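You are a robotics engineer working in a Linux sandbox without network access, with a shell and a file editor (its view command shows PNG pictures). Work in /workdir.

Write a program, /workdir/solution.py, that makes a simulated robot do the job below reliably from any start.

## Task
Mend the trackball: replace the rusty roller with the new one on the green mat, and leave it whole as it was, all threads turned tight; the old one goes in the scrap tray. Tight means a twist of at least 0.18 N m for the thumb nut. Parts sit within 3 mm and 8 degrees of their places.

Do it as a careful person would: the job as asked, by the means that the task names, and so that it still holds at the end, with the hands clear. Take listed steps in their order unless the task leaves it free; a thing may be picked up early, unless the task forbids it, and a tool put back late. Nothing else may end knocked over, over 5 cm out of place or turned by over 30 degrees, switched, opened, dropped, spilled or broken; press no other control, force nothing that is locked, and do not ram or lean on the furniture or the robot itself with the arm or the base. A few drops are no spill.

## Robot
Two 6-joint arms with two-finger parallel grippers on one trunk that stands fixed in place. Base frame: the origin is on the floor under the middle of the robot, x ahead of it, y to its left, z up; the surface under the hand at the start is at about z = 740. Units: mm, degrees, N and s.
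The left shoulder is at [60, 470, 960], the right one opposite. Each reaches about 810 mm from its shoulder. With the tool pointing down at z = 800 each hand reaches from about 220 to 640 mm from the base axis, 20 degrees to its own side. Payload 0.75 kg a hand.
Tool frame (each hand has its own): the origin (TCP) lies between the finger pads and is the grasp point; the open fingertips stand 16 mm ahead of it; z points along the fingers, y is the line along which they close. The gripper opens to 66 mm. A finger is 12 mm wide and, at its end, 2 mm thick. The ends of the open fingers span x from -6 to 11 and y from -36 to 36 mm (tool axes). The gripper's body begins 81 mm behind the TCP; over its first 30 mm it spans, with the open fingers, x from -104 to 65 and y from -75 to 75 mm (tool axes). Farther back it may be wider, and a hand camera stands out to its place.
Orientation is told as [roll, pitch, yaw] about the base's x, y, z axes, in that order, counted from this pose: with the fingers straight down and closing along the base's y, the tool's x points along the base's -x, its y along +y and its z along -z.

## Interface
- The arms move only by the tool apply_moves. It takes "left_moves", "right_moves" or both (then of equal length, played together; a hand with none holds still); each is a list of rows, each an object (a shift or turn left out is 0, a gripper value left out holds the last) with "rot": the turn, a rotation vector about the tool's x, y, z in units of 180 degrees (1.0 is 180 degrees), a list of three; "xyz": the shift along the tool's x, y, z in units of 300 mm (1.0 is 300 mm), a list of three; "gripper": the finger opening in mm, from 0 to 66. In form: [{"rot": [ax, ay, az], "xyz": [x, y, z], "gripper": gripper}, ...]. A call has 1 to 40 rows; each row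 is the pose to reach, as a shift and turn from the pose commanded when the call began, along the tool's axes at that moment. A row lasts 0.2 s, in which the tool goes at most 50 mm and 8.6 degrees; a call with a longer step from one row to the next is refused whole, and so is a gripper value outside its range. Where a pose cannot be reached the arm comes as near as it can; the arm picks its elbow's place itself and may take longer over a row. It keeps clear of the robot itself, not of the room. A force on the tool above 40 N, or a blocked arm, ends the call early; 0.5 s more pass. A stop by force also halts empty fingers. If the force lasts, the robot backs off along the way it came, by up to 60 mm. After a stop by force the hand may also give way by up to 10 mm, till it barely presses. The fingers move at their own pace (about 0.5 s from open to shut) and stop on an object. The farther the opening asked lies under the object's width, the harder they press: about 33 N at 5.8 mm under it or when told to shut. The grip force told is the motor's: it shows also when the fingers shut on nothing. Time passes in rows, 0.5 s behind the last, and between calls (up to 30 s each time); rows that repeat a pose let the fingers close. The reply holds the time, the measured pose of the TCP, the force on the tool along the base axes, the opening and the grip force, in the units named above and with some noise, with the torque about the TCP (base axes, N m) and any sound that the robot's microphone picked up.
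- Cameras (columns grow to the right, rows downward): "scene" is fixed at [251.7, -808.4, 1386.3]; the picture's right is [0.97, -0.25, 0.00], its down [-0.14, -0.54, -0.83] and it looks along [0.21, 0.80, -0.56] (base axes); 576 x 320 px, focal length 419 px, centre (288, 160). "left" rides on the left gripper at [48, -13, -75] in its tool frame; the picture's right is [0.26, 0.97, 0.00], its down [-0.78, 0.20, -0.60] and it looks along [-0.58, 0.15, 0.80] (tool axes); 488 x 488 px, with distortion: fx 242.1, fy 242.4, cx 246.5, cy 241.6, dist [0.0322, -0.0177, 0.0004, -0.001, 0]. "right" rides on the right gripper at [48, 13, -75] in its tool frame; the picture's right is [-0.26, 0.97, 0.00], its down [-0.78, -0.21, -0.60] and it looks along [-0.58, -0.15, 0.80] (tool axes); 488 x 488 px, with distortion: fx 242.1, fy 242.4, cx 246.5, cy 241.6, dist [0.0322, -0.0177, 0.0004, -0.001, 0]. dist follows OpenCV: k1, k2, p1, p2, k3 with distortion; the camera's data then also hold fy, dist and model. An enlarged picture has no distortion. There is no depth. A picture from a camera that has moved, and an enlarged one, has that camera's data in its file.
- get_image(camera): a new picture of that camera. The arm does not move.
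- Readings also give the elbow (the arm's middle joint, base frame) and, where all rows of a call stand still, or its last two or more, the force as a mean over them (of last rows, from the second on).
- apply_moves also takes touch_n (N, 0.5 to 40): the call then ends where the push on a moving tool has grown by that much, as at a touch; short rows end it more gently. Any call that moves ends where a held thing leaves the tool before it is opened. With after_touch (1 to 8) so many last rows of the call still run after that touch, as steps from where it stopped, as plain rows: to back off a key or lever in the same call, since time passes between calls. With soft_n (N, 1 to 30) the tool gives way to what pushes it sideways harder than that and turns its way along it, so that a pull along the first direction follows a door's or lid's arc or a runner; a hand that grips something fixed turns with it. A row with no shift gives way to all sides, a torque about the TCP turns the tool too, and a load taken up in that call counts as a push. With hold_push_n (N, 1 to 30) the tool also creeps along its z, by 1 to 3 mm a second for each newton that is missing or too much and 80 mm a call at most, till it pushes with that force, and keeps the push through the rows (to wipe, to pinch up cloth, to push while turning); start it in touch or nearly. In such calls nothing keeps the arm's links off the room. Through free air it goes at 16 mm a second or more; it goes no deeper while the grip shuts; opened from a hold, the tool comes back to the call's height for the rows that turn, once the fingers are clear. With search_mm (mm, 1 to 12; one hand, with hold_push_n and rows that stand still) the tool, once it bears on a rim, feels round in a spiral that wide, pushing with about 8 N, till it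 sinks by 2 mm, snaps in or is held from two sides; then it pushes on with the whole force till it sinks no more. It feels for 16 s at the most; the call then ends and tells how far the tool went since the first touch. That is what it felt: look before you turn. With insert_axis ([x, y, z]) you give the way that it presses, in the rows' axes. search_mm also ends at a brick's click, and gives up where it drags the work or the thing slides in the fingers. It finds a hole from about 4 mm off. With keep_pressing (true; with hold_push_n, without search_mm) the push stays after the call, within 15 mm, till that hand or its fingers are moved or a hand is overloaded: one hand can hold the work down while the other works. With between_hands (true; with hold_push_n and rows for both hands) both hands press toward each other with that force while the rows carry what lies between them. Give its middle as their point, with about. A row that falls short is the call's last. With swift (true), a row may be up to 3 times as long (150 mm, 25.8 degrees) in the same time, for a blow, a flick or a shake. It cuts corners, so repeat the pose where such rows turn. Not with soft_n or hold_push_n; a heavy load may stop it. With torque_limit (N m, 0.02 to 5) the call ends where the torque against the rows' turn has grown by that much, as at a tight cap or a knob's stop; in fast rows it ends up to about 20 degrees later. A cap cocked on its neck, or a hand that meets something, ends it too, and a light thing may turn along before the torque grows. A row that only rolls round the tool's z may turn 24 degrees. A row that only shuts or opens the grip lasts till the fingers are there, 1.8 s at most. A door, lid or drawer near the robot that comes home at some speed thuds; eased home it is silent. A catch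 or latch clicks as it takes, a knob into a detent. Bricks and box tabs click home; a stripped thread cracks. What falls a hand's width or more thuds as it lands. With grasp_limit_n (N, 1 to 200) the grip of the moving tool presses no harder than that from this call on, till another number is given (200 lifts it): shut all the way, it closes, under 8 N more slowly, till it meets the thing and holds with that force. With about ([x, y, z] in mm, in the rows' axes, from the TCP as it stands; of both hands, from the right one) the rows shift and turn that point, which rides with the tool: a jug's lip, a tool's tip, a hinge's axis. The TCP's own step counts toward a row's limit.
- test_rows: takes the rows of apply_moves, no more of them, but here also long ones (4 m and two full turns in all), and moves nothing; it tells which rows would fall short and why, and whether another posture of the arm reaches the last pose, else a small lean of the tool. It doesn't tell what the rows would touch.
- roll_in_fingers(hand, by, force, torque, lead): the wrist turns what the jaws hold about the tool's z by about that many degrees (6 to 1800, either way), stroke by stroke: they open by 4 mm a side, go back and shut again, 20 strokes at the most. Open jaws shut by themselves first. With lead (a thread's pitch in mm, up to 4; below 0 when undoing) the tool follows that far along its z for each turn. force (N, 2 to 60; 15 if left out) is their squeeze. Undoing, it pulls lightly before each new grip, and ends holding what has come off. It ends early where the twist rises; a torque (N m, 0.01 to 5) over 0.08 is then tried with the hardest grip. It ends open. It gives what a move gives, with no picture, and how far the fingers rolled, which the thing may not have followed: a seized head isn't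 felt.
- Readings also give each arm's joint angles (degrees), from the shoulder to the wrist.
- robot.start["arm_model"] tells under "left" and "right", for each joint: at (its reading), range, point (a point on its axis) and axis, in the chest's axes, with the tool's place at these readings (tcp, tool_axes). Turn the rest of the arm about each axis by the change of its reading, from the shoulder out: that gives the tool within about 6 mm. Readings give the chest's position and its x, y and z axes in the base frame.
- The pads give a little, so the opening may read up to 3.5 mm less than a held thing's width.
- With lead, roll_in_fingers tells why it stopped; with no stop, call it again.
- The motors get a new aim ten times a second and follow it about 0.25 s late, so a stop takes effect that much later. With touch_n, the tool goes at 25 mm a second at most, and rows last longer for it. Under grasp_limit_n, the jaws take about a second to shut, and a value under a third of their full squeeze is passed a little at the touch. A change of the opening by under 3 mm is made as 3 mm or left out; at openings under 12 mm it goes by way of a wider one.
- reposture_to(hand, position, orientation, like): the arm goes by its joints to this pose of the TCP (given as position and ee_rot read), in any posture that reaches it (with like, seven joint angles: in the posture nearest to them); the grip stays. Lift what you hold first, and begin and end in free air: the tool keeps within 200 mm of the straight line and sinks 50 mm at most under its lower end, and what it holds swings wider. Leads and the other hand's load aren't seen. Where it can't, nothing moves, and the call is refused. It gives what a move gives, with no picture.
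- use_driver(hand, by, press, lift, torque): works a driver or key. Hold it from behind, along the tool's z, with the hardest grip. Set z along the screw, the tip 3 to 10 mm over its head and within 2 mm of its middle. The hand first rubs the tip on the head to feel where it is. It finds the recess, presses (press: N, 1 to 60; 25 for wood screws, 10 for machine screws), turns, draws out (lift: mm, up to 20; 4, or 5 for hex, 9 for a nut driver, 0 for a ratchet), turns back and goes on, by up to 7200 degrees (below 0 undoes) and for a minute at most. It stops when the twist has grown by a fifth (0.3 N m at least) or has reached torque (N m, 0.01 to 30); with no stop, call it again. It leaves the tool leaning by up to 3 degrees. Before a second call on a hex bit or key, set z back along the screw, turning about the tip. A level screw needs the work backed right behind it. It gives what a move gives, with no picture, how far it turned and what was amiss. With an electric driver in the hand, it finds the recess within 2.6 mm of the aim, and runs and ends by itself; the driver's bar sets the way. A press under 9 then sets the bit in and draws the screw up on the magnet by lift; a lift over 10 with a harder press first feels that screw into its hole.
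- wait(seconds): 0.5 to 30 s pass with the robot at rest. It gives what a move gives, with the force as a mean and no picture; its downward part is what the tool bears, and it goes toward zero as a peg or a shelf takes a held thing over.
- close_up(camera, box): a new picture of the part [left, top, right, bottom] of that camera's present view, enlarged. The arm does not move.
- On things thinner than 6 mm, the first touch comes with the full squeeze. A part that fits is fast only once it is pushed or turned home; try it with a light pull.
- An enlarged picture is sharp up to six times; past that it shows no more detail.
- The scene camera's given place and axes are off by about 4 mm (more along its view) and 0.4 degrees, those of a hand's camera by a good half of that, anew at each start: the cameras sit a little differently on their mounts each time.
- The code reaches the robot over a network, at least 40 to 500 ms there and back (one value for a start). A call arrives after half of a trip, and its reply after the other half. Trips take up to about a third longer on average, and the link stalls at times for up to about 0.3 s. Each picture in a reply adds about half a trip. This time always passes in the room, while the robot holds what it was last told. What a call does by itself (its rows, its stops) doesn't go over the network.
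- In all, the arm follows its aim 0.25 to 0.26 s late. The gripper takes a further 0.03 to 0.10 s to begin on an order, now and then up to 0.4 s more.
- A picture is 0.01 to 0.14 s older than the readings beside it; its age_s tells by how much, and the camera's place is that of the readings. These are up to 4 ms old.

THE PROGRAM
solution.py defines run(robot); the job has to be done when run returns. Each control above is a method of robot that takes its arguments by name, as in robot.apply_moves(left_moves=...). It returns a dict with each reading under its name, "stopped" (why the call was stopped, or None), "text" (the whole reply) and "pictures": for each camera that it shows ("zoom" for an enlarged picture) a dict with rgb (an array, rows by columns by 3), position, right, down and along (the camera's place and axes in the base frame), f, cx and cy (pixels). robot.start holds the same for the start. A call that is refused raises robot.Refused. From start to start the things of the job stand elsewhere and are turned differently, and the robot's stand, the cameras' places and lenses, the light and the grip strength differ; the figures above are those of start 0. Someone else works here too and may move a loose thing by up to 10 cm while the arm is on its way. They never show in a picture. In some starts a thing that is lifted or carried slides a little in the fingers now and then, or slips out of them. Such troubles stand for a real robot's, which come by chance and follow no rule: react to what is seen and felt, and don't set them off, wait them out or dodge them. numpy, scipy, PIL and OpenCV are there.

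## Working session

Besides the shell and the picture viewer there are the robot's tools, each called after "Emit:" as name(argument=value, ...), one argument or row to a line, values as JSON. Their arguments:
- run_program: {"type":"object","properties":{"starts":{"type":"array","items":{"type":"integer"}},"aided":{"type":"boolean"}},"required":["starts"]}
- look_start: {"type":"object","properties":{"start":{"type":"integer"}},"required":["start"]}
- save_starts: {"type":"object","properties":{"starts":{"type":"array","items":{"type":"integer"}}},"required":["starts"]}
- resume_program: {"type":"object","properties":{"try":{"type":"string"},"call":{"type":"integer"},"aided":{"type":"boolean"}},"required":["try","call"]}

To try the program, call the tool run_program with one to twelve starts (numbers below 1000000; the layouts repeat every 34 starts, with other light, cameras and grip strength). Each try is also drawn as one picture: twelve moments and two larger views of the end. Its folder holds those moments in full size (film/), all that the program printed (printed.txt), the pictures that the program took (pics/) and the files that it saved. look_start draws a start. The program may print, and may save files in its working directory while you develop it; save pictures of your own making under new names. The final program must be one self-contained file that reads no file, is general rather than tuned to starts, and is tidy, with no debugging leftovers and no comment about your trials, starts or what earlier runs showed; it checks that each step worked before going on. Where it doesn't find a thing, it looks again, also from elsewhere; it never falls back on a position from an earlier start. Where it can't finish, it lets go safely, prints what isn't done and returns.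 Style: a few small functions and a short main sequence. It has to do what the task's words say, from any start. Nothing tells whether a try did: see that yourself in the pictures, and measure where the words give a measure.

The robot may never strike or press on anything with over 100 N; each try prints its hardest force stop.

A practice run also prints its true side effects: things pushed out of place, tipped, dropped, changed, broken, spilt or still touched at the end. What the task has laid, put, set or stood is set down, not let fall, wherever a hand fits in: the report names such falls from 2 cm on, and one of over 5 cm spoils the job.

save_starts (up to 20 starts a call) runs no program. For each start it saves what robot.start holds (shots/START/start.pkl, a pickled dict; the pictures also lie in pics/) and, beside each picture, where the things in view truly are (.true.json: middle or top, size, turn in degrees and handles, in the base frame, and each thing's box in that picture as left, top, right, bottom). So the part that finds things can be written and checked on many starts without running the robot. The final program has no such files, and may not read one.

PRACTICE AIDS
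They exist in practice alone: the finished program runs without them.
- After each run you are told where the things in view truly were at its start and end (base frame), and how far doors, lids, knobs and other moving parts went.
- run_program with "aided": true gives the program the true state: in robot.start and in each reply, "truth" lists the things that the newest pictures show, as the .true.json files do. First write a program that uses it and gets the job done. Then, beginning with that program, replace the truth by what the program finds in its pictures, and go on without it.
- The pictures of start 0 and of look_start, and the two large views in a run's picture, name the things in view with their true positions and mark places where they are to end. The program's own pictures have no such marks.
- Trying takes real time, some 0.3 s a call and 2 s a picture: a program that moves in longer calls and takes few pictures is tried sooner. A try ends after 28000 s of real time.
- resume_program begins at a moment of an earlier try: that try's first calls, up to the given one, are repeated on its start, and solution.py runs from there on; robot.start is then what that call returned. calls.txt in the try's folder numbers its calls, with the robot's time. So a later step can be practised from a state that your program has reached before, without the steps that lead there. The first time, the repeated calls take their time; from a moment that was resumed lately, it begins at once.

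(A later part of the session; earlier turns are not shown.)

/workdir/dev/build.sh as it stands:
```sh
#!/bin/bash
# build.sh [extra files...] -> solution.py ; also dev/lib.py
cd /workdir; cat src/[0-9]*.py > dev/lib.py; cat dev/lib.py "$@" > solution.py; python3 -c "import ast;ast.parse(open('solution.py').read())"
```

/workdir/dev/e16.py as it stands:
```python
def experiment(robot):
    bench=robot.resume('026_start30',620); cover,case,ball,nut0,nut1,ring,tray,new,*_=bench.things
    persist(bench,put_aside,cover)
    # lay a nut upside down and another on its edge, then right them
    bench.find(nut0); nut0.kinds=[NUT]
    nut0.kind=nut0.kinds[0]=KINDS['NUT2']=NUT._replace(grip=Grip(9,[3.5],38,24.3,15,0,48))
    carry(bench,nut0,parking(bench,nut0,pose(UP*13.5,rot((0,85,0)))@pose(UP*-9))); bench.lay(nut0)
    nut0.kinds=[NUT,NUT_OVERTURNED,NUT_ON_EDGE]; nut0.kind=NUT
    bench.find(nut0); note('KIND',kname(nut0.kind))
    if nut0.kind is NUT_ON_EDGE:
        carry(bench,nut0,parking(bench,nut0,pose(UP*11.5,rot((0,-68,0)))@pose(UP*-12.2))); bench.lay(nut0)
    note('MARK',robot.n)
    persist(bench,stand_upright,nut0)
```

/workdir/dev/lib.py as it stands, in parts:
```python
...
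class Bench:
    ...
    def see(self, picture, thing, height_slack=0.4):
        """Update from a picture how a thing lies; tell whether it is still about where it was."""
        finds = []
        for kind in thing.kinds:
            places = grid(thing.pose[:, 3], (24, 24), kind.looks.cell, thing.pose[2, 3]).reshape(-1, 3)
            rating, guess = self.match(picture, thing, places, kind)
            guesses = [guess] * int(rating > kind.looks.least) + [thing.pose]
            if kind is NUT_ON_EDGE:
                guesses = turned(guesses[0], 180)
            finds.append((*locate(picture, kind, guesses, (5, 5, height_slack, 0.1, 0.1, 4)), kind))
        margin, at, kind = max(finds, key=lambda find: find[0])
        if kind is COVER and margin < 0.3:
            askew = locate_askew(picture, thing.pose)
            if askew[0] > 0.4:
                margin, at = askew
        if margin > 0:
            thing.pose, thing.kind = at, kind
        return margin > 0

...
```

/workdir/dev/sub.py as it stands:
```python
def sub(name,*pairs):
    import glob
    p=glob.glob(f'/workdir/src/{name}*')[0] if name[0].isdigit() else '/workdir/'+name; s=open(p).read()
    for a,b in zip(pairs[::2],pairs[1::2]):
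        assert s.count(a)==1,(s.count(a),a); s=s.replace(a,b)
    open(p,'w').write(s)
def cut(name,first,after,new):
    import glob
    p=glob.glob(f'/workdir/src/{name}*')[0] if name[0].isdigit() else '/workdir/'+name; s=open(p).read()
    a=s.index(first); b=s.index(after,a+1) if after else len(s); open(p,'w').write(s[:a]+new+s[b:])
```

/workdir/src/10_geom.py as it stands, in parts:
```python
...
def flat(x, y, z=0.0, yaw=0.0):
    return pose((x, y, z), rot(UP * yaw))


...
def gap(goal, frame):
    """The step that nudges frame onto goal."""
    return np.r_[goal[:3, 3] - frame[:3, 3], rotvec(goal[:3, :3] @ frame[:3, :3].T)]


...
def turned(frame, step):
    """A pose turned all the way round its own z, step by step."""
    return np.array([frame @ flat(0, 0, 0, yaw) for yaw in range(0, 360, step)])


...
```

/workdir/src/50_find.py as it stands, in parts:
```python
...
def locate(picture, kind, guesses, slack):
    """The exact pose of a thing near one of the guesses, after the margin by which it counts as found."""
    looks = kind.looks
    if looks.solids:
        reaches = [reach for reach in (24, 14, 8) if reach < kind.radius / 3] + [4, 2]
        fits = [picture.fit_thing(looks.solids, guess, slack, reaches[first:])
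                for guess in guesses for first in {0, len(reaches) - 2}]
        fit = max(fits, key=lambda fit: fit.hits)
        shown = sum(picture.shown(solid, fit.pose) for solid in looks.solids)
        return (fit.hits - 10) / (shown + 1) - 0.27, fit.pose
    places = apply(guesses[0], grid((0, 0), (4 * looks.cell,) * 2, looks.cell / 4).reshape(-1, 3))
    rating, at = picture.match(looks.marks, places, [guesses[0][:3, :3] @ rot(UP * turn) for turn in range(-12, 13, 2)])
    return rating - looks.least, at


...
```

View /workdir/view/a.png

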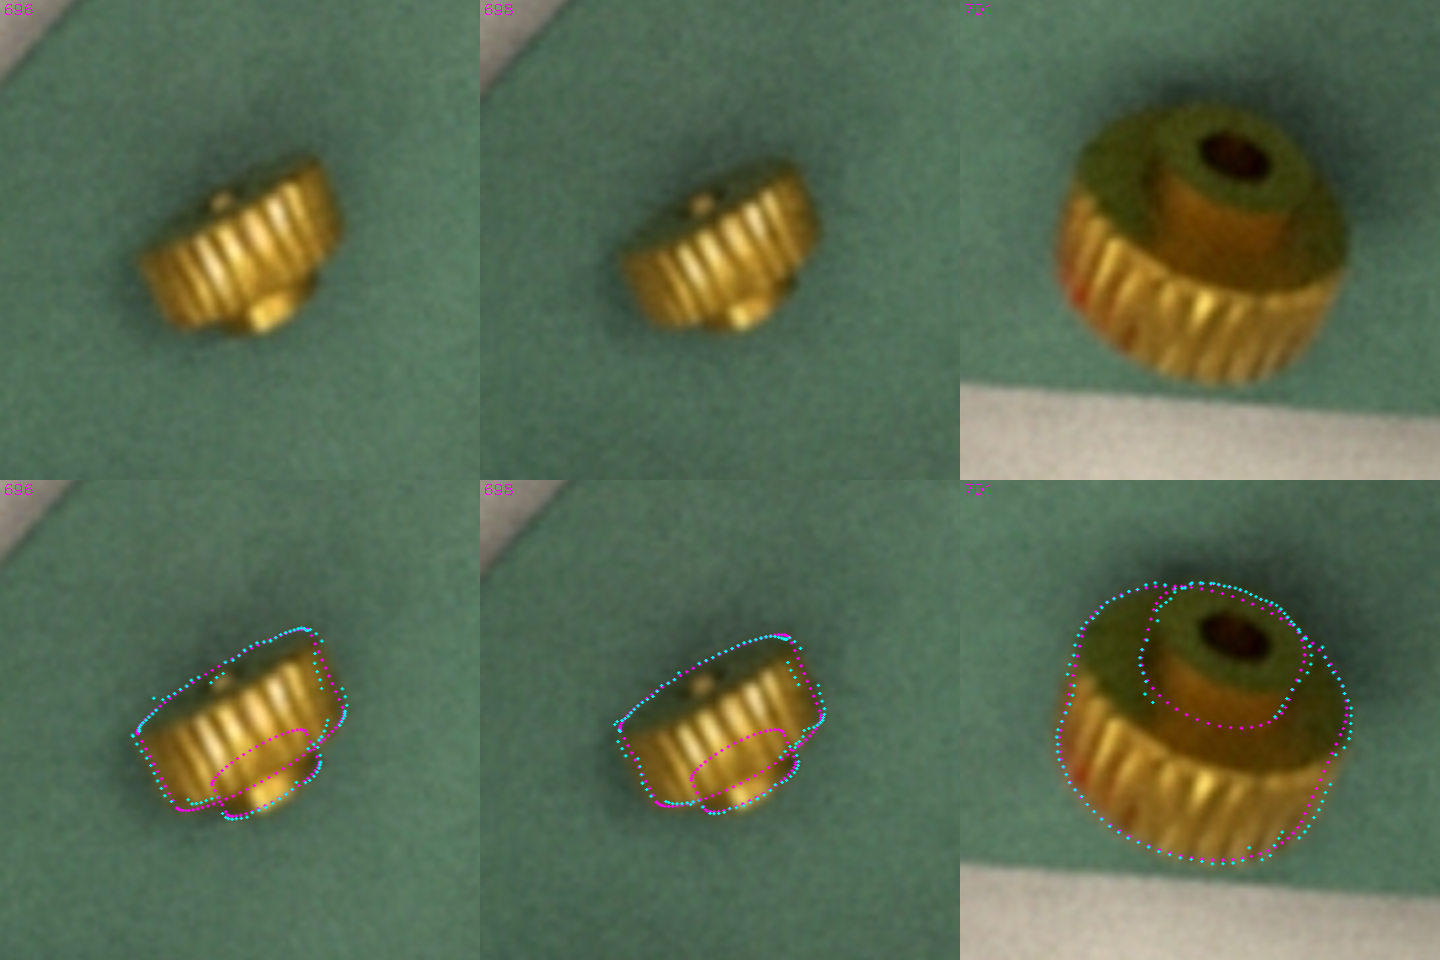

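```bash
cd /workdir; cat > /tmp/edit.py <<'EOF'
from sub import *
sub('60','guesses = turned(guesses[0], 180)','guesses += [guess @ flat(0, 0, 0, 180) for guess in guesses]')
sub('50','''        reaches = [reach for reach in (24, 14, 8) if reach < kind.radius / 3] + [4, 2]
''','''        size = kind.radius * picture.focal[0] / norm(gap(guesses[0], picture.camera)[:3])
        reaches = [reach for reach in (24, 14, 8) if reach < size / 3.2] + [4, 2]
''')
EOF
PYTHONPATH=dev python3 /tmp/edit.py; sed -i 's/^    persist(bench,put_aside,cover)$//' dev/e16.py; dev/build.sh dev/devtools.py dev/e16.py
```

```text
(no output)
```

Emit:
resume_program(
  try="026_start30",
  call=620,
  aided=true,
)

```text
start 30: the program ran to its end; ended at 1479 s after 172 calls; force stops 0; side effects: none; picture: runs/030_start30/film.png
truly, at the start (base frame, mm): roller middle [444.0, 226.0, 753.0], turned -175.0 degrees; yellow ball middle [495.0, 130.0, 786.0], turned -90.0 degrees; trackball cover middle [495.0, 130.0, 799.0], turned -90.0 degrees; thumb nut middle [447.0, 178.0, 804.0], turned -90.0 degrees; thumb nut middle [543.0, 82.0, 804.0], turned -90.0 degrees; scrap tray top [327.0, 136.0, 751.0], turned -89.0 degrees; scrap tray middle [326.0, 136.0, 758.0], turned -89.0 degrees; pink arcade button middle [555.0, 510.0, 756.0], turned 90.0 degrees; trackball case middle [495.0, 130.0, 777.0], turned -90.0 degrees; green mat middle [465.0, 130.0, 751.0], turned -90.0 degrees; teal arcade button middle [627.0, 510.0, 756.0], turned 90.0 degrees; yellow cloth middle [453.0, -297.0, 759.0], its own corners [[495.0, -399.0, 741.0], [479.0, -291.0, 741.0], [344.0, -209.0, 742.0], [531.0, -293.0, 742.0]], 25% lying open; white arcade button middle [627.0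, 578.0, 756.0], turned 90.0 degrees; gamepad leaflet middle [769.0, 240.0, 873.0], turned -90.0 degrees; yellow arcade button middle [699.0, 510.0, 756.0], turned 90.0 degrees
truly, at the end (base frame, mm): roller middle [444.0, 225.0, 754.0], turned -175.0 degrees; roller middle [485.0, 101.0, 769.0], turned 153.0 degrees; roller middle [524.0, 126.0, 769.0], turned -87.0 degrees; yellow ball middle [497.0, 125.0, 786.0], turned -87.0 degrees; trackball cover middle [471.0, 212.0, 789.0], turned -92.0 degrees; thumb nut middle [361.0, 24.0, 754.0], turned -112.0 degrees; thumb nut middle [450.0, -2.0, 754.0], turned -152.0 degrees; rusty roller middle [483.0, 147.0, 769.0], turned 33.0 degrees; scrap tray top [326.0, 136.0, 750.0], turned -90.0 degrees; scrap tray middle [325.0, 136.0, 757.0], turned -90.0 degrees; green mat middle [465.0, 130.0, 751.0], turned -90.0 degrees; trackball case middle [497.0, 125.0, 777.0], turned -87.0 degrees; yellow cloth middle [453.0, -297.0, 759.0], its own corners [[495.0, -399.0, 741.0], [479.0, -291.0, 741.0], [344.0, -209.0, 742.0], [531.0, -293.0, 742.0]], 25% lying open; pink arcade button middle [555.0, 510.0, 756.0], turned 90.0 degrees; orange arcade button middle [555.0, 578.0, 756.0], turned 90.0 degrees; teal arcade button middle [627.0, 510.0, 756.0], turned 90.0 degrees
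```

```bash
cd /workdir; cut -c1-170 runs/030*/notes.txt | head -80
```

```text
  see 622 thumb nut  [ -99.4 -106.1   -0.9  -14.2] true [-100.  -106.     7.5] -128.0 0
  -> left cost 78.3 save 48.8 [  3.7  -0.    4.8  -0.  -42.  180. ]
surround 624 thumb nut l
  see 627 thumb nut  [ -99.7 -106.7   -0.8  -14.5] true [-100.  -106.     7.5] -128.0 0
take 635 thumb nut l
  width 24.2 grasp [  4.2   0.    4.9   0.1 -41.4 179.6]
set_down 642 l
  see 658 thumb nut NUT_ON_EDGE [-101.5 -105.6    0.2  -15.1] true [-100.  -106.    13.5] 75.0 90
KIND NUT_ON_EDGE
  -> left cost 63.8 save 54.7 [ -1.6   0.    7.9  -0.   21.  180. ]
surround 660 thumb nut l
  see 663 thumb nut NUT_ON_EDGE [-102.  -106.2    0.7  -13.2] true [-100.  -106.    13.5] 75.0 90
take 674 thumb nut l
  width 24.2 grasp [  0.2   0.    8.9   0.1  20.9 179.9]
set_down 681 l
MARK 696
stand_upright 696 thumb nut l
  see 699 thumb nut NUT_OVERTURNED [-101.2 -107.1   -0.4   29.9] true [-101.  -107.     7.5] 143.0 180
  -> left cost 72.6 save 47.4 [  1.9  -0.    2.8  -0.  -42.  180. ]
surround 701 thumb nut l
  see 704 thumb nut NUT_OVERTURNED [-100.6 -107.6   -0.5   29.8] true [-101.  -107.     7.5] 143.0 180
  settle 706 +12 () [ 0.8  0.1  0.6 -0.4 -0.   0. ]
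take 718 thumb nut l
  width 24.2 grasp [   2.7   -0.     3.5   -0.3  -41.8 -179.9]
set_down 725 l
  see 740 thumb nut NUT_ON_EDGE [-104.9 -107.3   -0.1  150.4] true [-107.  -106.    13.5] -119.0 90
  -> right cost 56.7 save 47.7 [  1.8   0.    9.1  -0.  -30.    0. ]
surround 743 thumb nut r
  see 746 thumb nut NUT_ON_EDGE NOT FOUND true [-107.  -106.    13.5] -119.0 90
TROUBLE 746 the thumb nut is not as it was
free_hand 746 r
stand_upright 750 thumb nut r
  see 752 thumb nut NUT_ON_EDGE [-104.7 -106.6   -0.3  148.5] true [-107.  -106.    13.5] -119.0 90
  -> right cost 56.1 save 47.2 [  1.8   0.    9.1  -0.  -30.    0. ]
surround 754 thumb nut r
  see 757 thumb nut NUT_ON_EDGE [-106.7 -105.2    0.   147.2] true [-107.  -106.    13.5] -119.0 90
  settle 759 +12 () [ 0.1  0.6  0.3  0.5 -0.8 -0.1]
take 771 thumb nut r
  width 24.2 grasp [  2.   -0.    9.5  -0.8 -29.6  -0.1]
set_down 776 r
  see 792 thumb nut NUT [-104.4 -105.7   -0.2  164.5] true [-104.  -106.     7.5] -112.0 0
END 792 cpu 16 looks 16
```

```bash
cd /workdir; dev/build.sh dev/devtools.py; rm -rf src_v2; cp -r src src_v2
```

```text
(no output)
```

Emit:
run_program(
  starts=[5,7,8,12,14,15,16,17,26,29,30,11],
  aided=true,
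)

```text
start 5: the program ran to its end; ended at 1941 s after 1185 calls; force stops 0; side effects: none; picture: runs/031_start5/film.png
truly, at the start (base frame, mm): roller middle [453.0, -87.0, 753.0], turned 102.0 degrees; yellow ball middle [495.0, 130.0, 786.0], turned -90.0 degrees; trackball cover middle [495.0, 130.0, 799.0], turned -90.0 degrees; thumb nut middle [447.0, 178.0, 804.0], turned -90.0 degrees; thumb nut middle [543.0, 82.0, 804.0], turned -90.0 degrees; scrap tray top [553.0, -21.0, 751.0], turned 151.0 degrees; trackball case middle [495.0, 130.0, 777.0], turned -90.0 degrees; green mat middle [465.0, 130.0, 751.0], turned -90.0 degrees; scrap tray middle [553.0, -21.0, 758.0], turned 151.0 degrees; yellow cloth middle [453.0, -297.0, 759.0], its own corners [[495.0, -399.0, 741.0], [479.0, -291.0, 741.0], [344.0, -209.0, 742.0], [531.0, -293.0, 742.0]], 25% lying open; gamepad leaflet middle [769.0, 240.0, 873.0], turned -90.0 degrees; pink arcade button middle [555.0, 510.0, 756.0], turned 90.0 degrees
truly, at the end (base frame, mm): roller middle [525.0, 120.0, 769.0], turned -94.0 degrees; yellow ball middle [498.0, 122.0, 786.0], turned -81.0 degrees; trackball cover middle [498.0, 122.0, 799.0], turned -94.0 degrees; thumb nut middle [454.0, 173.0, 804.0], turned 137.0 degrees; thumb nut middle [543.0, 70.0, 804.0], turned 33.0 degrees; rusty roller middle [551.0, -18.0, 758.0], turned -94.0 degrees; scrap tray top [553.0, -21.0, 751.0], turned 151.0 degrees; pocket spray middle [355.0, -507.0, 783.0], turned -90.0 degrees; dusting brush middle [355.0, -570.0, 777.0], turned -90.0 degrees; yellow cloth middle [453.0, -297.0, 759.0], its own corners [[495.0, -399.0, 741.0], [479.0, -291.0, 741.0], [344.0, -209.0, 742.0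], [531.0, -293.0, 742.0]], 25% lying open; blue spray cap middle [355.0, -633.0, 753.0], turned 90.0 degrees; pink arcade button middle [555.0, 510.0, 756.0], turned 90.0 degrees; swab tube middle [355.0, -696.0, 780.0], turned -90.0 degrees; orange arcade button middle [555.0, 578.0, 756.0], turned 90.0 degrees; green mat middle [465.0, 130.0, 751.0], turned -90.0 degrees; teal arcade button middle [627.0, 510.0, 756.0], turned 90.0 degrees
A thumb nut is tight at 0.27 N m.
A thumb nut is tight at 0.30 N m.

start 7: the program ran to its end; ended at 1747 s after 995 calls; force stops 0; side effects: none; picture: runs/031_start7/film.png
truly, at the start (base frame, mm): roller middle [378.0, 25.0, 753.0], turned -99.0 degrees; yellow ball middle [495.0, 80.0, 786.0], turned -90.0 degrees; trackball cover middle [495.0, 80.0, 799.0], turned -90.0 degrees; thumb nut middle [447.0, 128.0, 804.0], turned -90.0 degrees; thumb nut middle [543.0, 32.0, 804.0], turned -90.0 degrees; scrap tray top [462.0, -70.0, 751.0], turned -87.0 degrees; scrap tray middle [462.0, -70.0, 758.0], turned -87.0 degrees; yellow cloth middle [453.0, -347.0, 759.0], its own corners [[495.0, -449.0, 741.0], [478.0, -341.0, 741.0], [344.0, -259.0, 742.0], [531.0, -343.0, 742.0]], 25% lying open; trackball case middle [495.0, 80.0, 777.0], turned -90.0 degrees; green mat middle [465.0, 80.0, 751.0], turned -90.0 degrees; trackball leaflet middle [784.0, -247.0, 873.0], turned -91.0 degrees
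truly, at the end (base frame, mm): roller middle [524.0, 74.0, 769.0], turned -94.0 degrees; yellow ball middle [497.0, 76.0, 786.0], turned -76.0 degrees; trackball cover middle [497.0, 75.0, 799.0], turned -94.0 degrees; thumb nut middle [542.0, 25.0, 804.0], turned -140.0 degrees; rusty roller middle [460.0, -70.0, 758.0], turned 142.0 degrees; scrap tray top [462.0, -70.0, 751.0], turned -87.0 degrees; pocket spray middle [355.0, -557.0, 783.0], turned -90.0 degrees; yellow cloth middle [453.0, -347.0, 759.0], its own corners [[495.0, -449.0, 741.0], [478.0, -341.0, 741.0], [344.0, -259.0, 742.0], [531.0, -343.0, 742.0]], 25% lying open; dusting brush middle [355.0, -620.0, 777.0], turned -90.0 degrees; blue spray cap middle [355.0, -683.0, 753.0], turned 90.0 degrees; swab tube middle [355.0, -746.0, 780.0], turned -90.0 degrees; scrap tray middle [462.0, -70.0, 758.0], turned -87.0 degrees; green mat middle [465.0, 80.0, 751.0], turned -90.0 degrees; trackball case middle [497.0, 76.0, 777.0], turned -94.0 degrees
A thumb nut is tight at 0.37 N m.
A thumb nut is tight at 0.20 N m.

start 8: the program ran to its end; ended at 1603 s after 992 calls; force stops 0; side effects: none; picture: runs/031_start8/film.png
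truly, at the start (base frame, mm): roller middle [367.0, -76.0, 753.0], turned -85.0 degrees; yellow ball middle [495.0, 180.0, 786.0], turned -90.0 degrees; trackball cover middle [495.0, 180.0, 799.0], turned -90.0 degrees; thumb nut middle [447.0, 228.0, 804.0], turned -90.0 degrees; thumb nut middle [543.0, 132.0, 804.0], turned -90.0 degrees; scrap tray top [341.0, 204.0, 751.0], turned -9.0 degrees; scrap tray middle [341.0, 204.0, 758.0], turned -9.0 degrees; trackball case middle [495.0, 180.0, 777.0], turned -90.0 degrees; green mat middle [465.0, 180.0, 751.0], turned -90.0 degrees; yellow cloth middle [453.0, -247.0, 759.0], its own corners [[495.0, -349.0, 741.0], [478.0, -241.0, 741.0], [344.0, -159.0, 742.0], [531.0, -243.0, 742.0]], 25% lying open; pink arcade button middle [555.0, 560.0, 756.0], turned 90.0 degrees; teal arcade button middle [627.0, 560.0, 756.0], turned 90.0 degrees; orange arcade button middle [555.0, 628.0, 756.0], turned 90.0 degrees; gamepad leaflet middle [769.0, 290.0, 873.0], turned -90.0 degrees
truly, at the end (base frame, mm): yellow ball middle [498.0, 176.0, 786.0], turned -28.0 degrees; trackball cover middle [497.0, 175.0, 799.0], turned -91.0 degrees; thumb nut middle [451.0, 224.0, 804.0], turned -76.0 degrees; thumb nut middle [545.0, 127.0, 804.0], turned -109.0 degrees; rusty roller middle [345.0, 203.0, 758.0], turned -43.0 degrees; scrap tray top [341.0, 204.0, 751.0], turned -9.0 degrees; pocket spray middle [355.0, -457.0, 783.0], turned -90.0 degrees; dusting brush middle [355.0, -520.0, 777.0], turned -90.0 degrees; blue spray cap middle [355.0, -583.0, 753.0], turned 90.0 degrees; scrap tray middle [341.0, 204.0, 758.0], turned -9.0 degrees; yellow cloth middle [453.0, -247.0, 759.0], its own corners [[495.0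, -349.0, 741.0], [478.0, -241.0, 741.0], [344.0, -159.0, 742.0], [531.0, -243.0, 742.0]], 25% lying open; swab tube middle [355.0, -646.0, 780.0], turned -90.0 degrees; green mat middle [465.0, 180.0, 751.0], turned -90.0 degrees; trackball case middle [498.0, 176.0, 777.0], turned -91.0 degrees; black tray middle [520.0, -575.0, 754.0], turned -90.0 degrees; red tube cap middle [355.0, -709.0, 750.0], turned 90.0 degrees
A thumb nut is tight at 0.35 N m.
A thumb nut is tight at 0.28 N m.

start 12: the program ran to its end; ended at 1606 s after 968 calls; force stops 0; side effects: none; picture: runs/031_start12/film.png
truly, at the start (base frame, mm): roller middle [329.0, 19.0, 753.0], turned -62.0 degrees; yellow ball middle [445.0, 30.0, 786.0], turned -90.0 degrees; trackball cover middle [445.0, 30.0, 799.0], turned -90.0 degrees; thumb nut middle [397.0, 78.0, 804.0], turned -90.0 degrees; thumb nut middle [493.0, -18.0, 804.0], turned -90.0 degrees; scrap tray top [476.0, -133.0, 751.0], turned 69.0 degrees; trackball case middle [445.0, 30.0, 777.0], turned -90.0 degrees; green mat middle [415.0, 30.0, 751.0], turned -90.0 degrees; scrap tray middle [476.0, -133.0, 758.0], turned 69.0 degrees; gamepad leaflet middle [719.0, 140.0, 873.0], turned -90.0 degrees; pink arcade button middle [505.0, 410.0, 756.0], turned 90.0 degrees; teal arcade button middle [577.0, 410.0, 756.0], turned 90.0 degrees; yellow cloth middle [403.0, -397.0, 759.0], its own corners [[445.0, -499.0, 741.0], [428.0, -391.0, 741.0], [294.0, -309.0, 742.0], [481.0, -393.0, 742.0]], 25% lying open; orange arcade button middle [505.0, 478.0, 756.0], turned 90.0 degrees; yellow arcade button middle [649.0, 410.0, 756.0], turned 90.0 degrees
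truly, at the end (base frame, mm): yellow ball middle [461.0, 24.0, 786.0], turned -74.0 degrees; trackball cover middle [461.0, 25.0, 799.0], turned -87.0 degrees; thumb nut middle [410.0, 70.0, 804.0], turned -30.0 degrees; thumb nut middle [511.0, -21.0, 804.0], turned -148.0 degrees; rusty roller middle [474.0, -137.0, 758.0], turned 30.0 degrees; scrap tray top [476.0, -133.0, 751.0], turned 69.0 degrees; yellow cloth middle [403.0, -397.0, 759.0], its own corners [[445.0, -499.0, 741.0], [428.0, -391.0, 741.0], [294.0, -309.0, 742.0], [481.0, -393.0, 742.0]], 25% lying open; pink arcade button middle [505.0, 410.0, 756.0], turned 90.0 degrees; orange arcade button middle [505.0, 478.0, 756.0], turned 90.0 degrees; pocket spray middle [305.0, -607.0, 783.0], turned -90.0 degrees; teal arcade button middle [577.0, 410.0, 756.0], turned 90.0 degrees; white arcade button middle [577.0, 478.0, 756.0], turned 90.0 degrees; dusting brush middle [305.0, -670.0, 777.0], turned -90.0 degrees; scrap tray middle [476.0, -133.0, 758.0], turned 69.0 degrees; yellow arcade button middle [649.0, 410.0, 756.0], turned 90.0 degrees; blue arcade button middle [649.0, 478.0, 756.0], turned 90.0 degrees
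A thumb nut is tight at 0.41 N m.
A thumb nut is tight at 0.29 N m.

start 14: the program ran to its end; ended at 1225 s after 663 calls; force stops 0; side effects: none; picture: runs/031_start14/film.png
truly, at the start (base frame, mm): roller middle [372.0, -181.0, 753.0], turned 171.0 degrees; yellow ball middle [445.0, 80.0, 786.0], turned -90.0 degrees; trackball cover middle [445.0, 80.0, 799.0], turned -90.0 degrees; thumb nut middle [397.0, 128.0, 804.0], turned -90.0 degrees; thumb nut middle [493.0, 32.0, 804.0], turned -90.0 degrees; scrap tray top [402.0, -76.0, 751.0], turned -74.0 degrees; scrap tray middle [402.0, -76.0, 758.0], turned -74.0 degrees; yellow cloth middle [403.0, -347.0, 759.0], its own corners [[445.0, -449.0, 741.0], [428.0, -341.0, 741.0], [294.0, -259.0, 742.0], [481.0, -343.0, 742.0]], 25% lying open; trackball case middle [445.0, 80.0, 777.0], turned -90.0 degrees; green mat middle [415.0, 80.0, 751.0], turned -90.0 degrees; trackball leaflet middle [719.0, -245.0, 873.0], turned -90.0 degrees; pocket spray middle [305.0, -557.0, 783.0], turned -90.0 degrees
truly, at the end (base frame, mm): roller middle [436.0, 102.0, 773.0], turned 29.0 degrees; roller middle [434.0, 55.0, 769.0], turned 151.0 degrees; roller middle [474.0, 79.0, 769.0], turned -89.0 degrees; yellow ball middle [500.0, 220.0, 776.0], turned -75.0 degrees; trackball cover middle [384.0, 270.0, 753.0], turned -75.0 degrees; thumb nut middle [316.0, 50.0, 754.0], turned -14.0 degrees; thumb nut middle [312.0, -6.0, 754.0], turned 60.0 degrees; rusty roller middle [405.0, -75.0, 758.0], turned -76.0 degrees; scrap tray top [403.0, -76.0, 751.0], turned -74.0 degrees; yellow cloth middle [403.0, -347.0, 759.0], its own corners [[445.0, -449.0, 741.0], [428.0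, -341.0, 741.0], [294.0, -259.0, 742.0], [481.0, -343.0, 742.0]], 25% lying open; pocket spray middle [305.0, -557.0, 783.0], turned -90.0 degrees; dusting brush middle [305.0, -620.0, 777.0], turned -90.0 degrees; blue spray cap middle [305.0, -683.0, 753.0], turned 90.0 degrees; yellow arcade button middle [649.0, 460.0, 756.0], turned 90.0 degrees; scrap tray middle [403.0, -76.0, 758.0], turned -74.0 degrees; swab tube middle [305.0, -746.0, 780.0], turned -90.0 degrees
The trackball is not mended: the new roller is not as it was.

start 15: the program ran to its end; ended at 1888 s after 1122 calls; force stops 0; side effects: none; picture: runs/031_start15/film.png
truly, at the start (base frame, mm): roller middle [294.0, -29.0, 753.0], turned 109.0 degrees; yellow ball middle [445.0, 30.0, 786.0], turned -90.0 degrees; trackball cover middle [445.0, 30.0, 799.0], turned -90.0 degrees; thumb nut middle [397.0, 78.0, 804.0], turned -90.0 degrees; thumb nut middle [493.0, -18.0, 804.0], turned -90.0 degrees; scrap tray top [428.0, -149.0, 751.0], turned -34.0 degrees; scrap tray middle [428.0, -149.0, 758.0], turned -34.0 degrees; yellow cloth middle [403.0, -397.0, 759.0], its own corners [[445.0, -499.0, 741.0], [428.0, -391.0, 741.0], [294.0, -309.0, 742.0], [481.0, -393.0, 742.0]], 25% lying open; trackball case middle [445.0, 30.0, 777.0], turned -90.0 degrees; green mat middle [415.0, 30.0, 751.0], turned -90.0 degrees; trackball leaflet middle [719.0, -295.0, 873.0], turned -90.0 degrees; gamepad leaflet middle [719.0, 140.0, 873.0], turned -90.0 degrees
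truly, at the end (base frame, mm): yellow ball middle [456.0, 14.0, 786.0], turned -97.0 degrees; trackball cover middle [456.0, 15.0, 799.0], turned -100.0 degrees; thumb nut middle [417.0, 70.0, 804.0], turned 41.0 degrees; thumb nut middle [495.0, -41.0, 804.0], turned 105.0 degrees; rusty roller middle [422.0, -154.0, 758.0], turned 24.0 degrees; scrap tray top [428.0, -149.0, 751.0], turned -34.0 degrees; yellow cloth middle [403.0, -397.0, 759.0], its own corners [[445.0, -499.0, 741.0], [428.0, -391.0, 741.0], [294.0, -309.0, 742.0], [481.0, -393.0, 742.0]], 25% lying open; orange arcade button middle [505.0, 478.0, 756.0], turned 90.0 degrees; pocket spray middle [305.0, -607.0, 783.0], turned -90.0 degrees; white arcade button middle [577.0, 478.0, 756.0], turned 90.0 degrees; scrap tray middle [428.0, -149.0, 758.0], turned -34.0 degrees; dusting brush middle [305.0, -670.0, 777.0], turned -90.0 degrees; yellow arcade button middle [649.0, 410.0, 756.0], turned 90.0 degrees; blue arcade button middle [649.0, 478.0, 756.0], turned 90.0 degrees; trackball leaflet middle [719.0, -295.0, 873.0], turned -90.0 degrees; blue spray cap middle [305.0, -733.0, 753.0], turned 90.0 degrees
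A thumb nut is tight at 0.42 N m.
A thumb nut is tight at 0.34 N m.

start 16: the program ran to its end; ended at 1802 s after 937 calls; force stops 0; side effects: none; picture: runs/031_start16/film.png
truly, at the start (base frame, mm): roller middle [323.0, 95.0, 753.0], turned -81.0 degrees; yellow ball middle [445.0, 130.0, 786.0], turned -90.0 degrees; trackball cover middle [445.0, 130.0, 799.0], turned -90.0 degrees; thumb nut middle [397.0, 178.0, 804.0], turned -90.0 degrees; thumb nut middle [493.0, 82.0, 804.0], turned -90.0 degrees; scrap tray top [400.0, -84.0, 751.0], turned -119.0 degrees; scrap tray middle [400.0, -84.0, 758.0], turned -119.0 degrees; trackball case middle [445.0, 130.0, 777.0], turned -90.0 degrees; green mat middle [415.0, 130.0, 751.0], turned -90.0 degrees; yellow cloth middle [403.0, -297.0, 759.0], its own corners [[445.0, -399.0, 741.0], [428.0, -291.0, 741.0], [294.0, -209.0, 742.0], [481.0, -293.0, 742.0]], 25% lying open; gamepad leaflet middle [719.0, 240.0, 873.0], turned -90.0 degrees; trackball leaflet middle [719.0, -195.0, 873.0], turned -90.0 degrees; pink arcade button middle [505.0, 510.0, 756.0], turned 90.0 degrees
truly, at the end (base frame, mm): yellow ball middle [444.0, 131.0, 786.0], turned -77.0 degrees; trackball cover middle [444.0, 130.0, 799.0], turned -91.0 degrees; thumb nut middle [398.0, 180.0, 804.0], turned 134.0 degrees; thumb nut middle [491.0, 81.0, 804.0], turned -10.0 degrees; rusty roller middle [396.0, -79.0, 758.0], turned -60.0 degrees; scrap tray top [400.0, -84.0, 751.0], turned -119.0 degrees; pocket spray middle [305.0, -507.0, 783.0], turned -90.0 degrees; yellow cloth middle [403.0, -297.0, 759.0], its own corners [[445.0, -399.0, 741.0], [428.0, -291.0, 741.0], [294.0, -209.0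, 742.0], [481.0, -293.0, 742.0]], 25% lying open; dusting brush middle [305.0, -570.0, 777.0], turned -90.0 degrees; pink arcade button middle [505.0, 510.0, 756.0], turned 90.0 degrees; blue spray cap middle [305.0, -633.0, 753.0], turned 90.0 degrees; teal arcade button middle [577.0, 510.0, 756.0], turned 90.0 degrees; swab tube middle [305.0, -696.0, 780.0], turned -90.0 degrees; trackball case middle [444.0, 131.0, 777.0], turned -91.0 degrees; green mat middle [415.0, 130.0, 751.0], turned -90.0 degrees; black tray middle [470.0, -625.0, 754.0], turned -90.0 degrees
A thumb nut is tight at 0.28 N m.
A thumb nut is tight at 0.27 N m.

start 17: the program ran to its end; ended at 1816 s after 1063 calls; force stops 0; side effects: none; picture: runs/031_start17/film.png
truly, at the start (base frame, mm): roller middle [437.0, -18.0, 753.0], turned -45.0 degrees; yellow ball middle [495.0, 130.0, 786.0], turned -90.0 degrees; trackball cover middle [495.0, 130.0, 799.0], turned -90.0 degrees; thumb nut middle [447.0, 178.0, 804.0], turned -90.0 degrees; thumb nut middle [543.0, 82.0, 804.0], turned -90.0 degrees; scrap tray top [544.0, -38.0, 751.0], turned 41.0 degrees; trackball case middle [495.0, 130.0, 777.0], turned -90.0 degrees; green mat middle [465.0, 130.0, 751.0], turned -90.0 degrees; scrap tray middle [544.0, -38.0, 758.0], turned 41.0 degrees; yellow cloth middle [453.0, -297.0, 759.0], its own corners [[495.0, -399.0, 741.0], [478.0, -291.0, 741.0], [344.0, -209.0, 742.0], [531.0, -293.0, 742.0]], 25% lying open
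truly, at the end (base frame, mm): roller middle [521.0, 121.0, 769.0], turned -94.0 degrees; yellow ball middle [494.0, 124.0, 786.0], turned -80.0 degrees; trackball cover middle [495.0, 124.0, 799.0], turned -94.0 degrees; thumb nut middle [450.0, 175.0, 804.0], turned 119.0 degrees; thumb nut middle [539.0, 72.0, 804.0], turned -25.0 degrees; rusty roller middle [546.0, -46.0, 758.0], turned -142.0 degrees; scrap tray top [544.0, -38.0, 751.0], turned 41.0 degrees; pocket spray middle [355.0, -507.0, 783.0], turned -90.0 degrees; dusting brush middle [355.0, -570.0, 777.0], turned -90.0 degrees; yellow cloth middle [453.0, -297.0, 759.0], its own corners [[495.0, -399.0, 741.0], [478.0, -291.0, 741.0], [344.0, -209.0, 742.0], [531.0, -293.0, 742.0]], 25% lying open; blue spray cap middle [355.0, -633.0, 753.0], turned 90.0 degrees; pink arcade button middle [555.0, 510.0, 756.0], turned 90.0 degrees; swab tube middle [355.0, -696.0, 780.0], turned -90.0 degrees; orange arcade button middle [555.0, 578.0, 756.0], turned 90.0 degrees; green mat middle [465.0, 130.0, 751.0], turned -90.0 degrees; trackball case middle [494.0, 124.0, 777.0], turned -94.0 degrees
A thumb nut is tight at 0.36 N m.
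A thumb nut is tight at 0.30 N m.

start 26: the program ran to its end; ended at 1694 s after 821 calls; force stops 0; side effects: none; picture: runs/031_start26/film.png
truly, at the start (base frame, mm): roller middle [303.0, -135.0, 747.0], turned -137.0 degrees; yellow ball middle [495.0, 80.0, 786.0], turned -90.0 degrees; trackball cover middle [495.0, 80.0, 799.0], turned -90.0 degrees; thumb nut middle [447.0, 128.0, 804.0], turned -90.0 degrees; thumb nut middle [543.0, 32.0, 804.0], turned -90.0 degrees; scrap tray top [478.0, -122.0, 751.0], turned -174.0 degrees; scrap tray middle [478.0, -122.0, 758.0], turned -174.0 degrees; yellow cloth middle [453.0, -347.0, 759.0], its own corners [[495.0, -449.0, 741.0], [478.0, -341.0, 741.0], [344.0, -259.0, 742.0], [531.0, -343.0, 742.0]], 25% lying open; trackball case middle [495.0, 80.0, 777.0], turned -90.0 degrees; green mat middle [465.0, 80.0, 751.0], turned -90.0 degrees; trackball leaflet middle [769.0, -245.0, 873.0], turned -90.0 degrees; pocket spray middle [355.0, -557.0, 783.0], turned -90.0 degrees
truly, at the end (base frame, mm): roller middle [488.0, 101.0, 770.0], turned 35.0 degrees; roller middle [489.0, 53.0, 769.0], turned 155.0 degrees; roller middle [526.0, 79.0, 769.0], turned -85.0 degrees; yellow ball middle [550.0, 220.0, 776.0], turned -71.0 degrees; trackball cover middle [435.0, 270.0, 753.0], turned -75.0 degrees; thumb nut middle [367.0, 21.0, 754.0], turned 150.0 degrees; thumb nut middle [362.0, -34.0, 754.0], turned -76.0 degrees; rusty roller middle [474.0, -117.0, 758.0], turned -116.0 degrees; scrap tray top [478.0, -122.0, 751.0], turned -174.0 degrees; yellow cloth middle [453.0, -347.0, 759.0], its own corners [[495.0, -449.0, 741.0], [478.0, -341.0, 741.0], [344.0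, -259.0, 742.0], [531.0, -343.0, 742.0]], 25% lying open; pocket spray middle [355.0, -557.0, 783.0], turned -90.0 degrees; dusting brush middle [355.0, -620.0, 777.0], turned -90.0 degrees; pink arcade button middle [555.0, 460.0, 756.0], turned 90.0 degrees; orange arcade button middle [555.0, 528.0, 756.0], turned 90.0 degrees; blue spray cap middle [355.0, -683.0, 753.0], turned 90.0 degrees; teal arcade button middle [627.0, 460.0, 756.0], turned 90.0 degrees
The trackball is not mended: the new roller is not as it was.

start 29: the program ran to its end; ended at 1746 s after 945 calls; force stops 0; side effects: none; picture: runs/031_start29/film.png
truly, at the start (base frame, mm): roller middle [594.0, 134.0, 747.0], turned -126.0 degrees; yellow ball middle [445.0, 180.0, 786.0], turned -90.0 degrees; trackball cover middle [445.0, 180.0, 799.0], turned -90.0 degrees; thumb nut middle [397.0, 228.0, 804.0], turned -90.0 degrees; thumb nut middle [493.0, 132.0, 804.0], turned -90.0 degrees; scrap tray top [472.0, 20.0, 751.0], turned 41.0 degrees; scrap tray middle [472.0, 20.0, 758.0], turned 41.0 degrees; yellow cloth middle [403.0, -247.0, 759.0], its own corners [[445.0, -349.0, 741.0], [428.0, -241.0, 741.0], [294.0, -159.0, 742.0], [481.0, -243.0, 742.0]], 25% lying open; trackball case middle [445.0, 180.0, 777.0], turned -90.0 degrees; green mat middle [415.0, 180.0, 751.0], turned -90.0 degrees; trackball leaflet middle [719.0, -145.0, 873.0], turned -90.0 degrees; gamepad leaflet middle [719.0, 290.0, 873.0], turned -90.0 degrees; pocket spray middle [305.0, -457.0, 783.0], turned -90.0 degrees
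truly, at the end (base frame, mm): roller middle [430.0, 203.0, 769.0], turned 29.0 degrees; yellow ball middle [444.0, 180.0, 786.0], turned -76.0 degrees; trackball cover middle [444.0, 180.0, 799.0], turned -91.0 degrees; thumb nut middle [397.0, 229.0, 804.0], turned 35.0 degrees; thumb nut middle [491.0, 131.0, 804.0], turned -127.0 degrees; rusty roller middle [474.0, 19.0, 758.0], turned -84.0 degrees; scrap tray top [472.0, 20.0, 751.0], turned 41.0 degrees; pocket spray middle [305.0, -457.0, 783.0], turned -90.0 degrees; dusting brush middle [305.0, -520.0, 777.0], turned -90.0 degrees; yellow cloth middle [403.0, -247.0, 759.0], its own corners [[445.0, -349.0, 741.0], [428.0, -241.0, 741.0], [294.0, -159.0, 742.0], [481.0, -243.0, 742.0]], 25% lying open; blue spray cap middle [305.0, -583.0, 753.0], turned 90.0 degrees; swab tube middle [305.0, -646.0, 780.0], turned -90.0 degrees; trackball case middle [444.0, 180.0, 777.0], turned -91.0 degrees; green mat middle [415.0, 180.0, 751.0], turned -90.0 degrees; black tray middle [470.0, -575.0, 754.0], turned -90.0 degrees; red tube cap middle [305.0, -709.0, 750.0], turned 90.0 degrees
A thumb nut is tight at 0.31 N m.
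A thumb nut is tight at 0.37 N m.

start 30: the program ran to its end; ended at 1952 s after 1104 calls; force stops 0; side effects: none; picture: runs/031_start30/film.png
truly, at the start (base frame, mm): roller middle [444.0, 226.0, 753.0], turned -175.0 degrees; yellow ball middle [495.0, 130.0, 786.0], turned -90.0 degrees; trackball cover middle [495.0, 130.0, 799.0], turned -90.0 degrees; thumb nut middle [447.0, 178.0, 804.0], turned -90.0 degrees; thumb nut middle [543.0, 82.0, 804.0], turned -90.0 degrees; scrap tray top [327.0, 136.0, 751.0], turned -89.0 degrees; scrap tray middle [326.0, 136.0, 758.0], turned -89.0 degrees; pink arcade button middle [555.0, 510.0, 756.0], turned 90.0 degrees; trackball case middle [495.0, 130.0, 777.0], turned -90.0 degrees; green mat middle [465.0, 130.0, 751.0], turned -90.0 degrees; teal arcade button middle [627.0, 510.0, 756.0], turned 90.0 degrees; yellow cloth middle [453.0, -297.0, 759.0], its own corners [[495.0, -399.0, 741.0], [479.0, -291.0, 741.0], [344.0, -209.0, 742.0], [531.0, -293.0, 742.0]], 25% lying open; white arcade button middle [627.0, 578.0, 756.0], turned 90.0 degrees; gamepad leaflet middle [769.0, 240.0, 873.0], turned -90.0 degrees; yellow arcade button middle [699.0, 510.0, 756.0], turned 90.0 degrees
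truly, at the end (base frame, mm): roller middle [527.0, 118.0, 769.0], turned -94.0 degrees; yellow ball middle [500.0, 119.0, 786.0], turned -89.0 degrees; trackball cover middle [501.0, 120.0, 799.0], turned -94.0 degrees; thumb nut middle [456.0, 170.0, 804.0], turned 114.0 degrees; thumb nut middle [545.0, 69.0, 804.0], turned -129.0 degrees; rusty roller middle [292.0, 120.0, 752.0], turned -90.0 degrees; scrap tray top [326.0, 136.0, 750.0], turned -90.0 degrees; pocket spray middle [355.0, -507.0, 783.0], turned -90.0 degrees; dusting brush middle [355.0, -570.0, 777.0], turned -90.0 degrees; yellow cloth middle [453.0, -297.0, 759.0], its own corners [[495.0, -399.0, 741.0], [479.0, -291.0, 741.0], [344.0, -209.0, 742.0], [531.0, -293.0, 742.0]], 25% lying open; blue spray cap middle [355.0, -633.0, 753.0], turned 90.0 degrees; scrap tray middle [325.0, 136.0, 757.0], turned -90.0 degrees; swab tube middle [355.0, -696.0, 780.0], turned -90.0 degrees; green mat middle [465.0, 130.0, 751.0], turned -90.0 degrees; trackball case middle [500.0, 119.0, 777.0], turned -94.0 degrees; black tray middle [520.0, -625.0, 754.0], turned -90.0 degrees
A thumb nut is tight at 0.31 N m.
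A thumb nut is tight at 0.29 N m.

start 11: the program ran to its end; ended at 1659 s after 969 calls; force stops 0; side effects: none; picture: runs/031_start11/film.png
truly, at the start (base frame, mm): roller middle [304.0, -31.0, 753.0], turned 32.0 degrees; yellow ball middle [445.0, -20.0, 786.0], turned -90.0 degrees; trackball cover middle [445.0, -20.0, 799.0], turned -90.0 degrees; thumb nut middle [397.0, 28.0, 804.0], turned -90.0 degrees; thumb nut middle [493.0, -68.0, 804.0], turned -90.0 degrees; scrap tray top [455.0, -181.0, 751.0], turned 139.0 degrees; trackball case middle [445.0, -20.0, 777.0], turned -90.0 degrees; green mat middle [415.0, -20.0, 751.0], turned -90.0 degrees; scrap tray middle [455.0, -181.0, 758.0], turned 139.0 degrees; pink arcade button middle [505.0, 360.0, 756.0], turned 90.0 degrees; yellow cloth middle [403.0, -447.0, 759.0], its own corners [[445.0, -549.0, 741.0], [428.0, -441.0, 741.0], [294.0, -359.0, 742.0], [481.0, -443.0, 742.0]], 25% lying open; gamepad leaflet middle [719.0, 90.0, 873.0], turned -90.0 degrees; teal arcade button middle [577.0, 360.0, 756.0], turned 90.0 degrees
truly, at the end (base frame, mm): yellow ball middle [456.0, -23.0, 786.0], turned -56.0 degrees; trackball cover middle [455.0, -24.0, 799.0], turned -88.0 degrees; thumb nut middle [406.0, 23.0, 804.0], turned -52.0 degrees; thumb nut middle [505.0, -70.0, 804.0], turned 107.0 degrees; rusty roller middle [450.0, -183.0, 758.0], turned 18.0 degrees; scrap tray top [455.0, -181.0, 751.0], turned 139.0 degrees; yellow cloth middle [403.0, -447.0, 759.0], its own corners [[445.0, -549.0, 741.0], [428.0, -441.0, 741.0], [294.0, -359.0, 742.0], [481.0, -443.0, 742.0]], 25% lying open; pink arcade button middle [505.0, 360.0, 756.0],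 turned 90.0 degrees; pocket spray middle [305.0, -657.0, 783.0], turned -90.0 degrees; teal arcade button middle [577.0, 360.0, 756.0], turned 90.0 degrees; scrap tray middle [455.0, -181.0, 758.0], turned 139.0 degrees; dusting brush middle [305.0, -720.0, 777.0], turned -90.0 degrees; yellow arcade button middle [649.0, 360.0, 756.0], turned 90.0 degrees; trackball leaflet middle [719.0, -345.0, 873.0], turned -90.0 degrees; blue spray cap middle [305.0, -783.0, 753.0], turned 90.0 degrees
A thumb nut is tight at 0.29 N m.
A thumb nut is tight at 0.32 N m.
```

```bash
cd /workdir; for d in runs/031_*; do echo == $d; grep -E 'TROUBLE|PINPOINT|  !|END' $d/notes.txt | grep -v 'was stopped' | cut -c1-130 | head -14; done
```

```text
== runs/031_start11
   ! 147 ['stopped in row 6 (left hand): the held thing left the tool; the commanded pose is now the measured one']
END 969 cpu 126 looks 180
== runs/031_start12
END 968 cpu 122 looks 178
== runs/031_start14
  PINPOINT 545 new roller 16.350694496188137 -> [22.9 42.9  8.1]
TROUBLE 545 the new roller is not in its place
TROUBLE 567 the new roller is not as it was
TROUBLE 581 the new roller is not as it was
  PINPOINT 607 new roller 7.952119168427757 -> [81.  -4.9 16.5]
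TROUBLE 611 the new roller is not as it was
TROUBLE 625 the new roller is not as it was
TROUBLE 640 the new roller is not as it was
TROUBLE 654 the new roller is not as it was
END 663 cpu 111 looks 140
== runs/031_start15
   ! 347 ['stopped in row 3 (left hand): the held thing left the tool; the commanded pose is now the measured one']
TROUBLE 859 the thumb nut is not as it was
END 1122 cpu 140 looks 190
== runs/031_start16
END 937 cpu 129 looks 171
== runs/031_start17
END 1063 cpu 126 looks 181
== runs/031_start26
TROUBLE 625 the new roller is not as it was
  PINPOINT 713 new roller 15.506951903460052 -> [19.6 39.8  8.1]
TROUBLE 713 the new roller is not in its place
TROUBLE 736 the new roller is not as it was
TROUBLE 758 the new roller is not as it was
TROUBLE 781 the new roller is not as it was
TROUBLE 794 the new roller is not as it was
TROUBLE 810 the new roller is not as it was
END 821 cpu 109 looks 138
== runs/031_start29
END 945 cpu 126 looks 168
== runs/031_start30
END 1104 cpu 129 looks 180
== runs/031_start5
TROUBLE 517 no arm can take the new roller to its place
   ! 692 ['stopped in row 5 (left hand): the held thing left the tool; the commanded pose is now the measured one']
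END 1185 cpu 129 looks 193
== runs/031_start7
END 995 cpu 135 looks 182
== runs/031_start8
TROUBLE 613 the thumb nut is not as it was
END 992 cpu 145 looks 180
```

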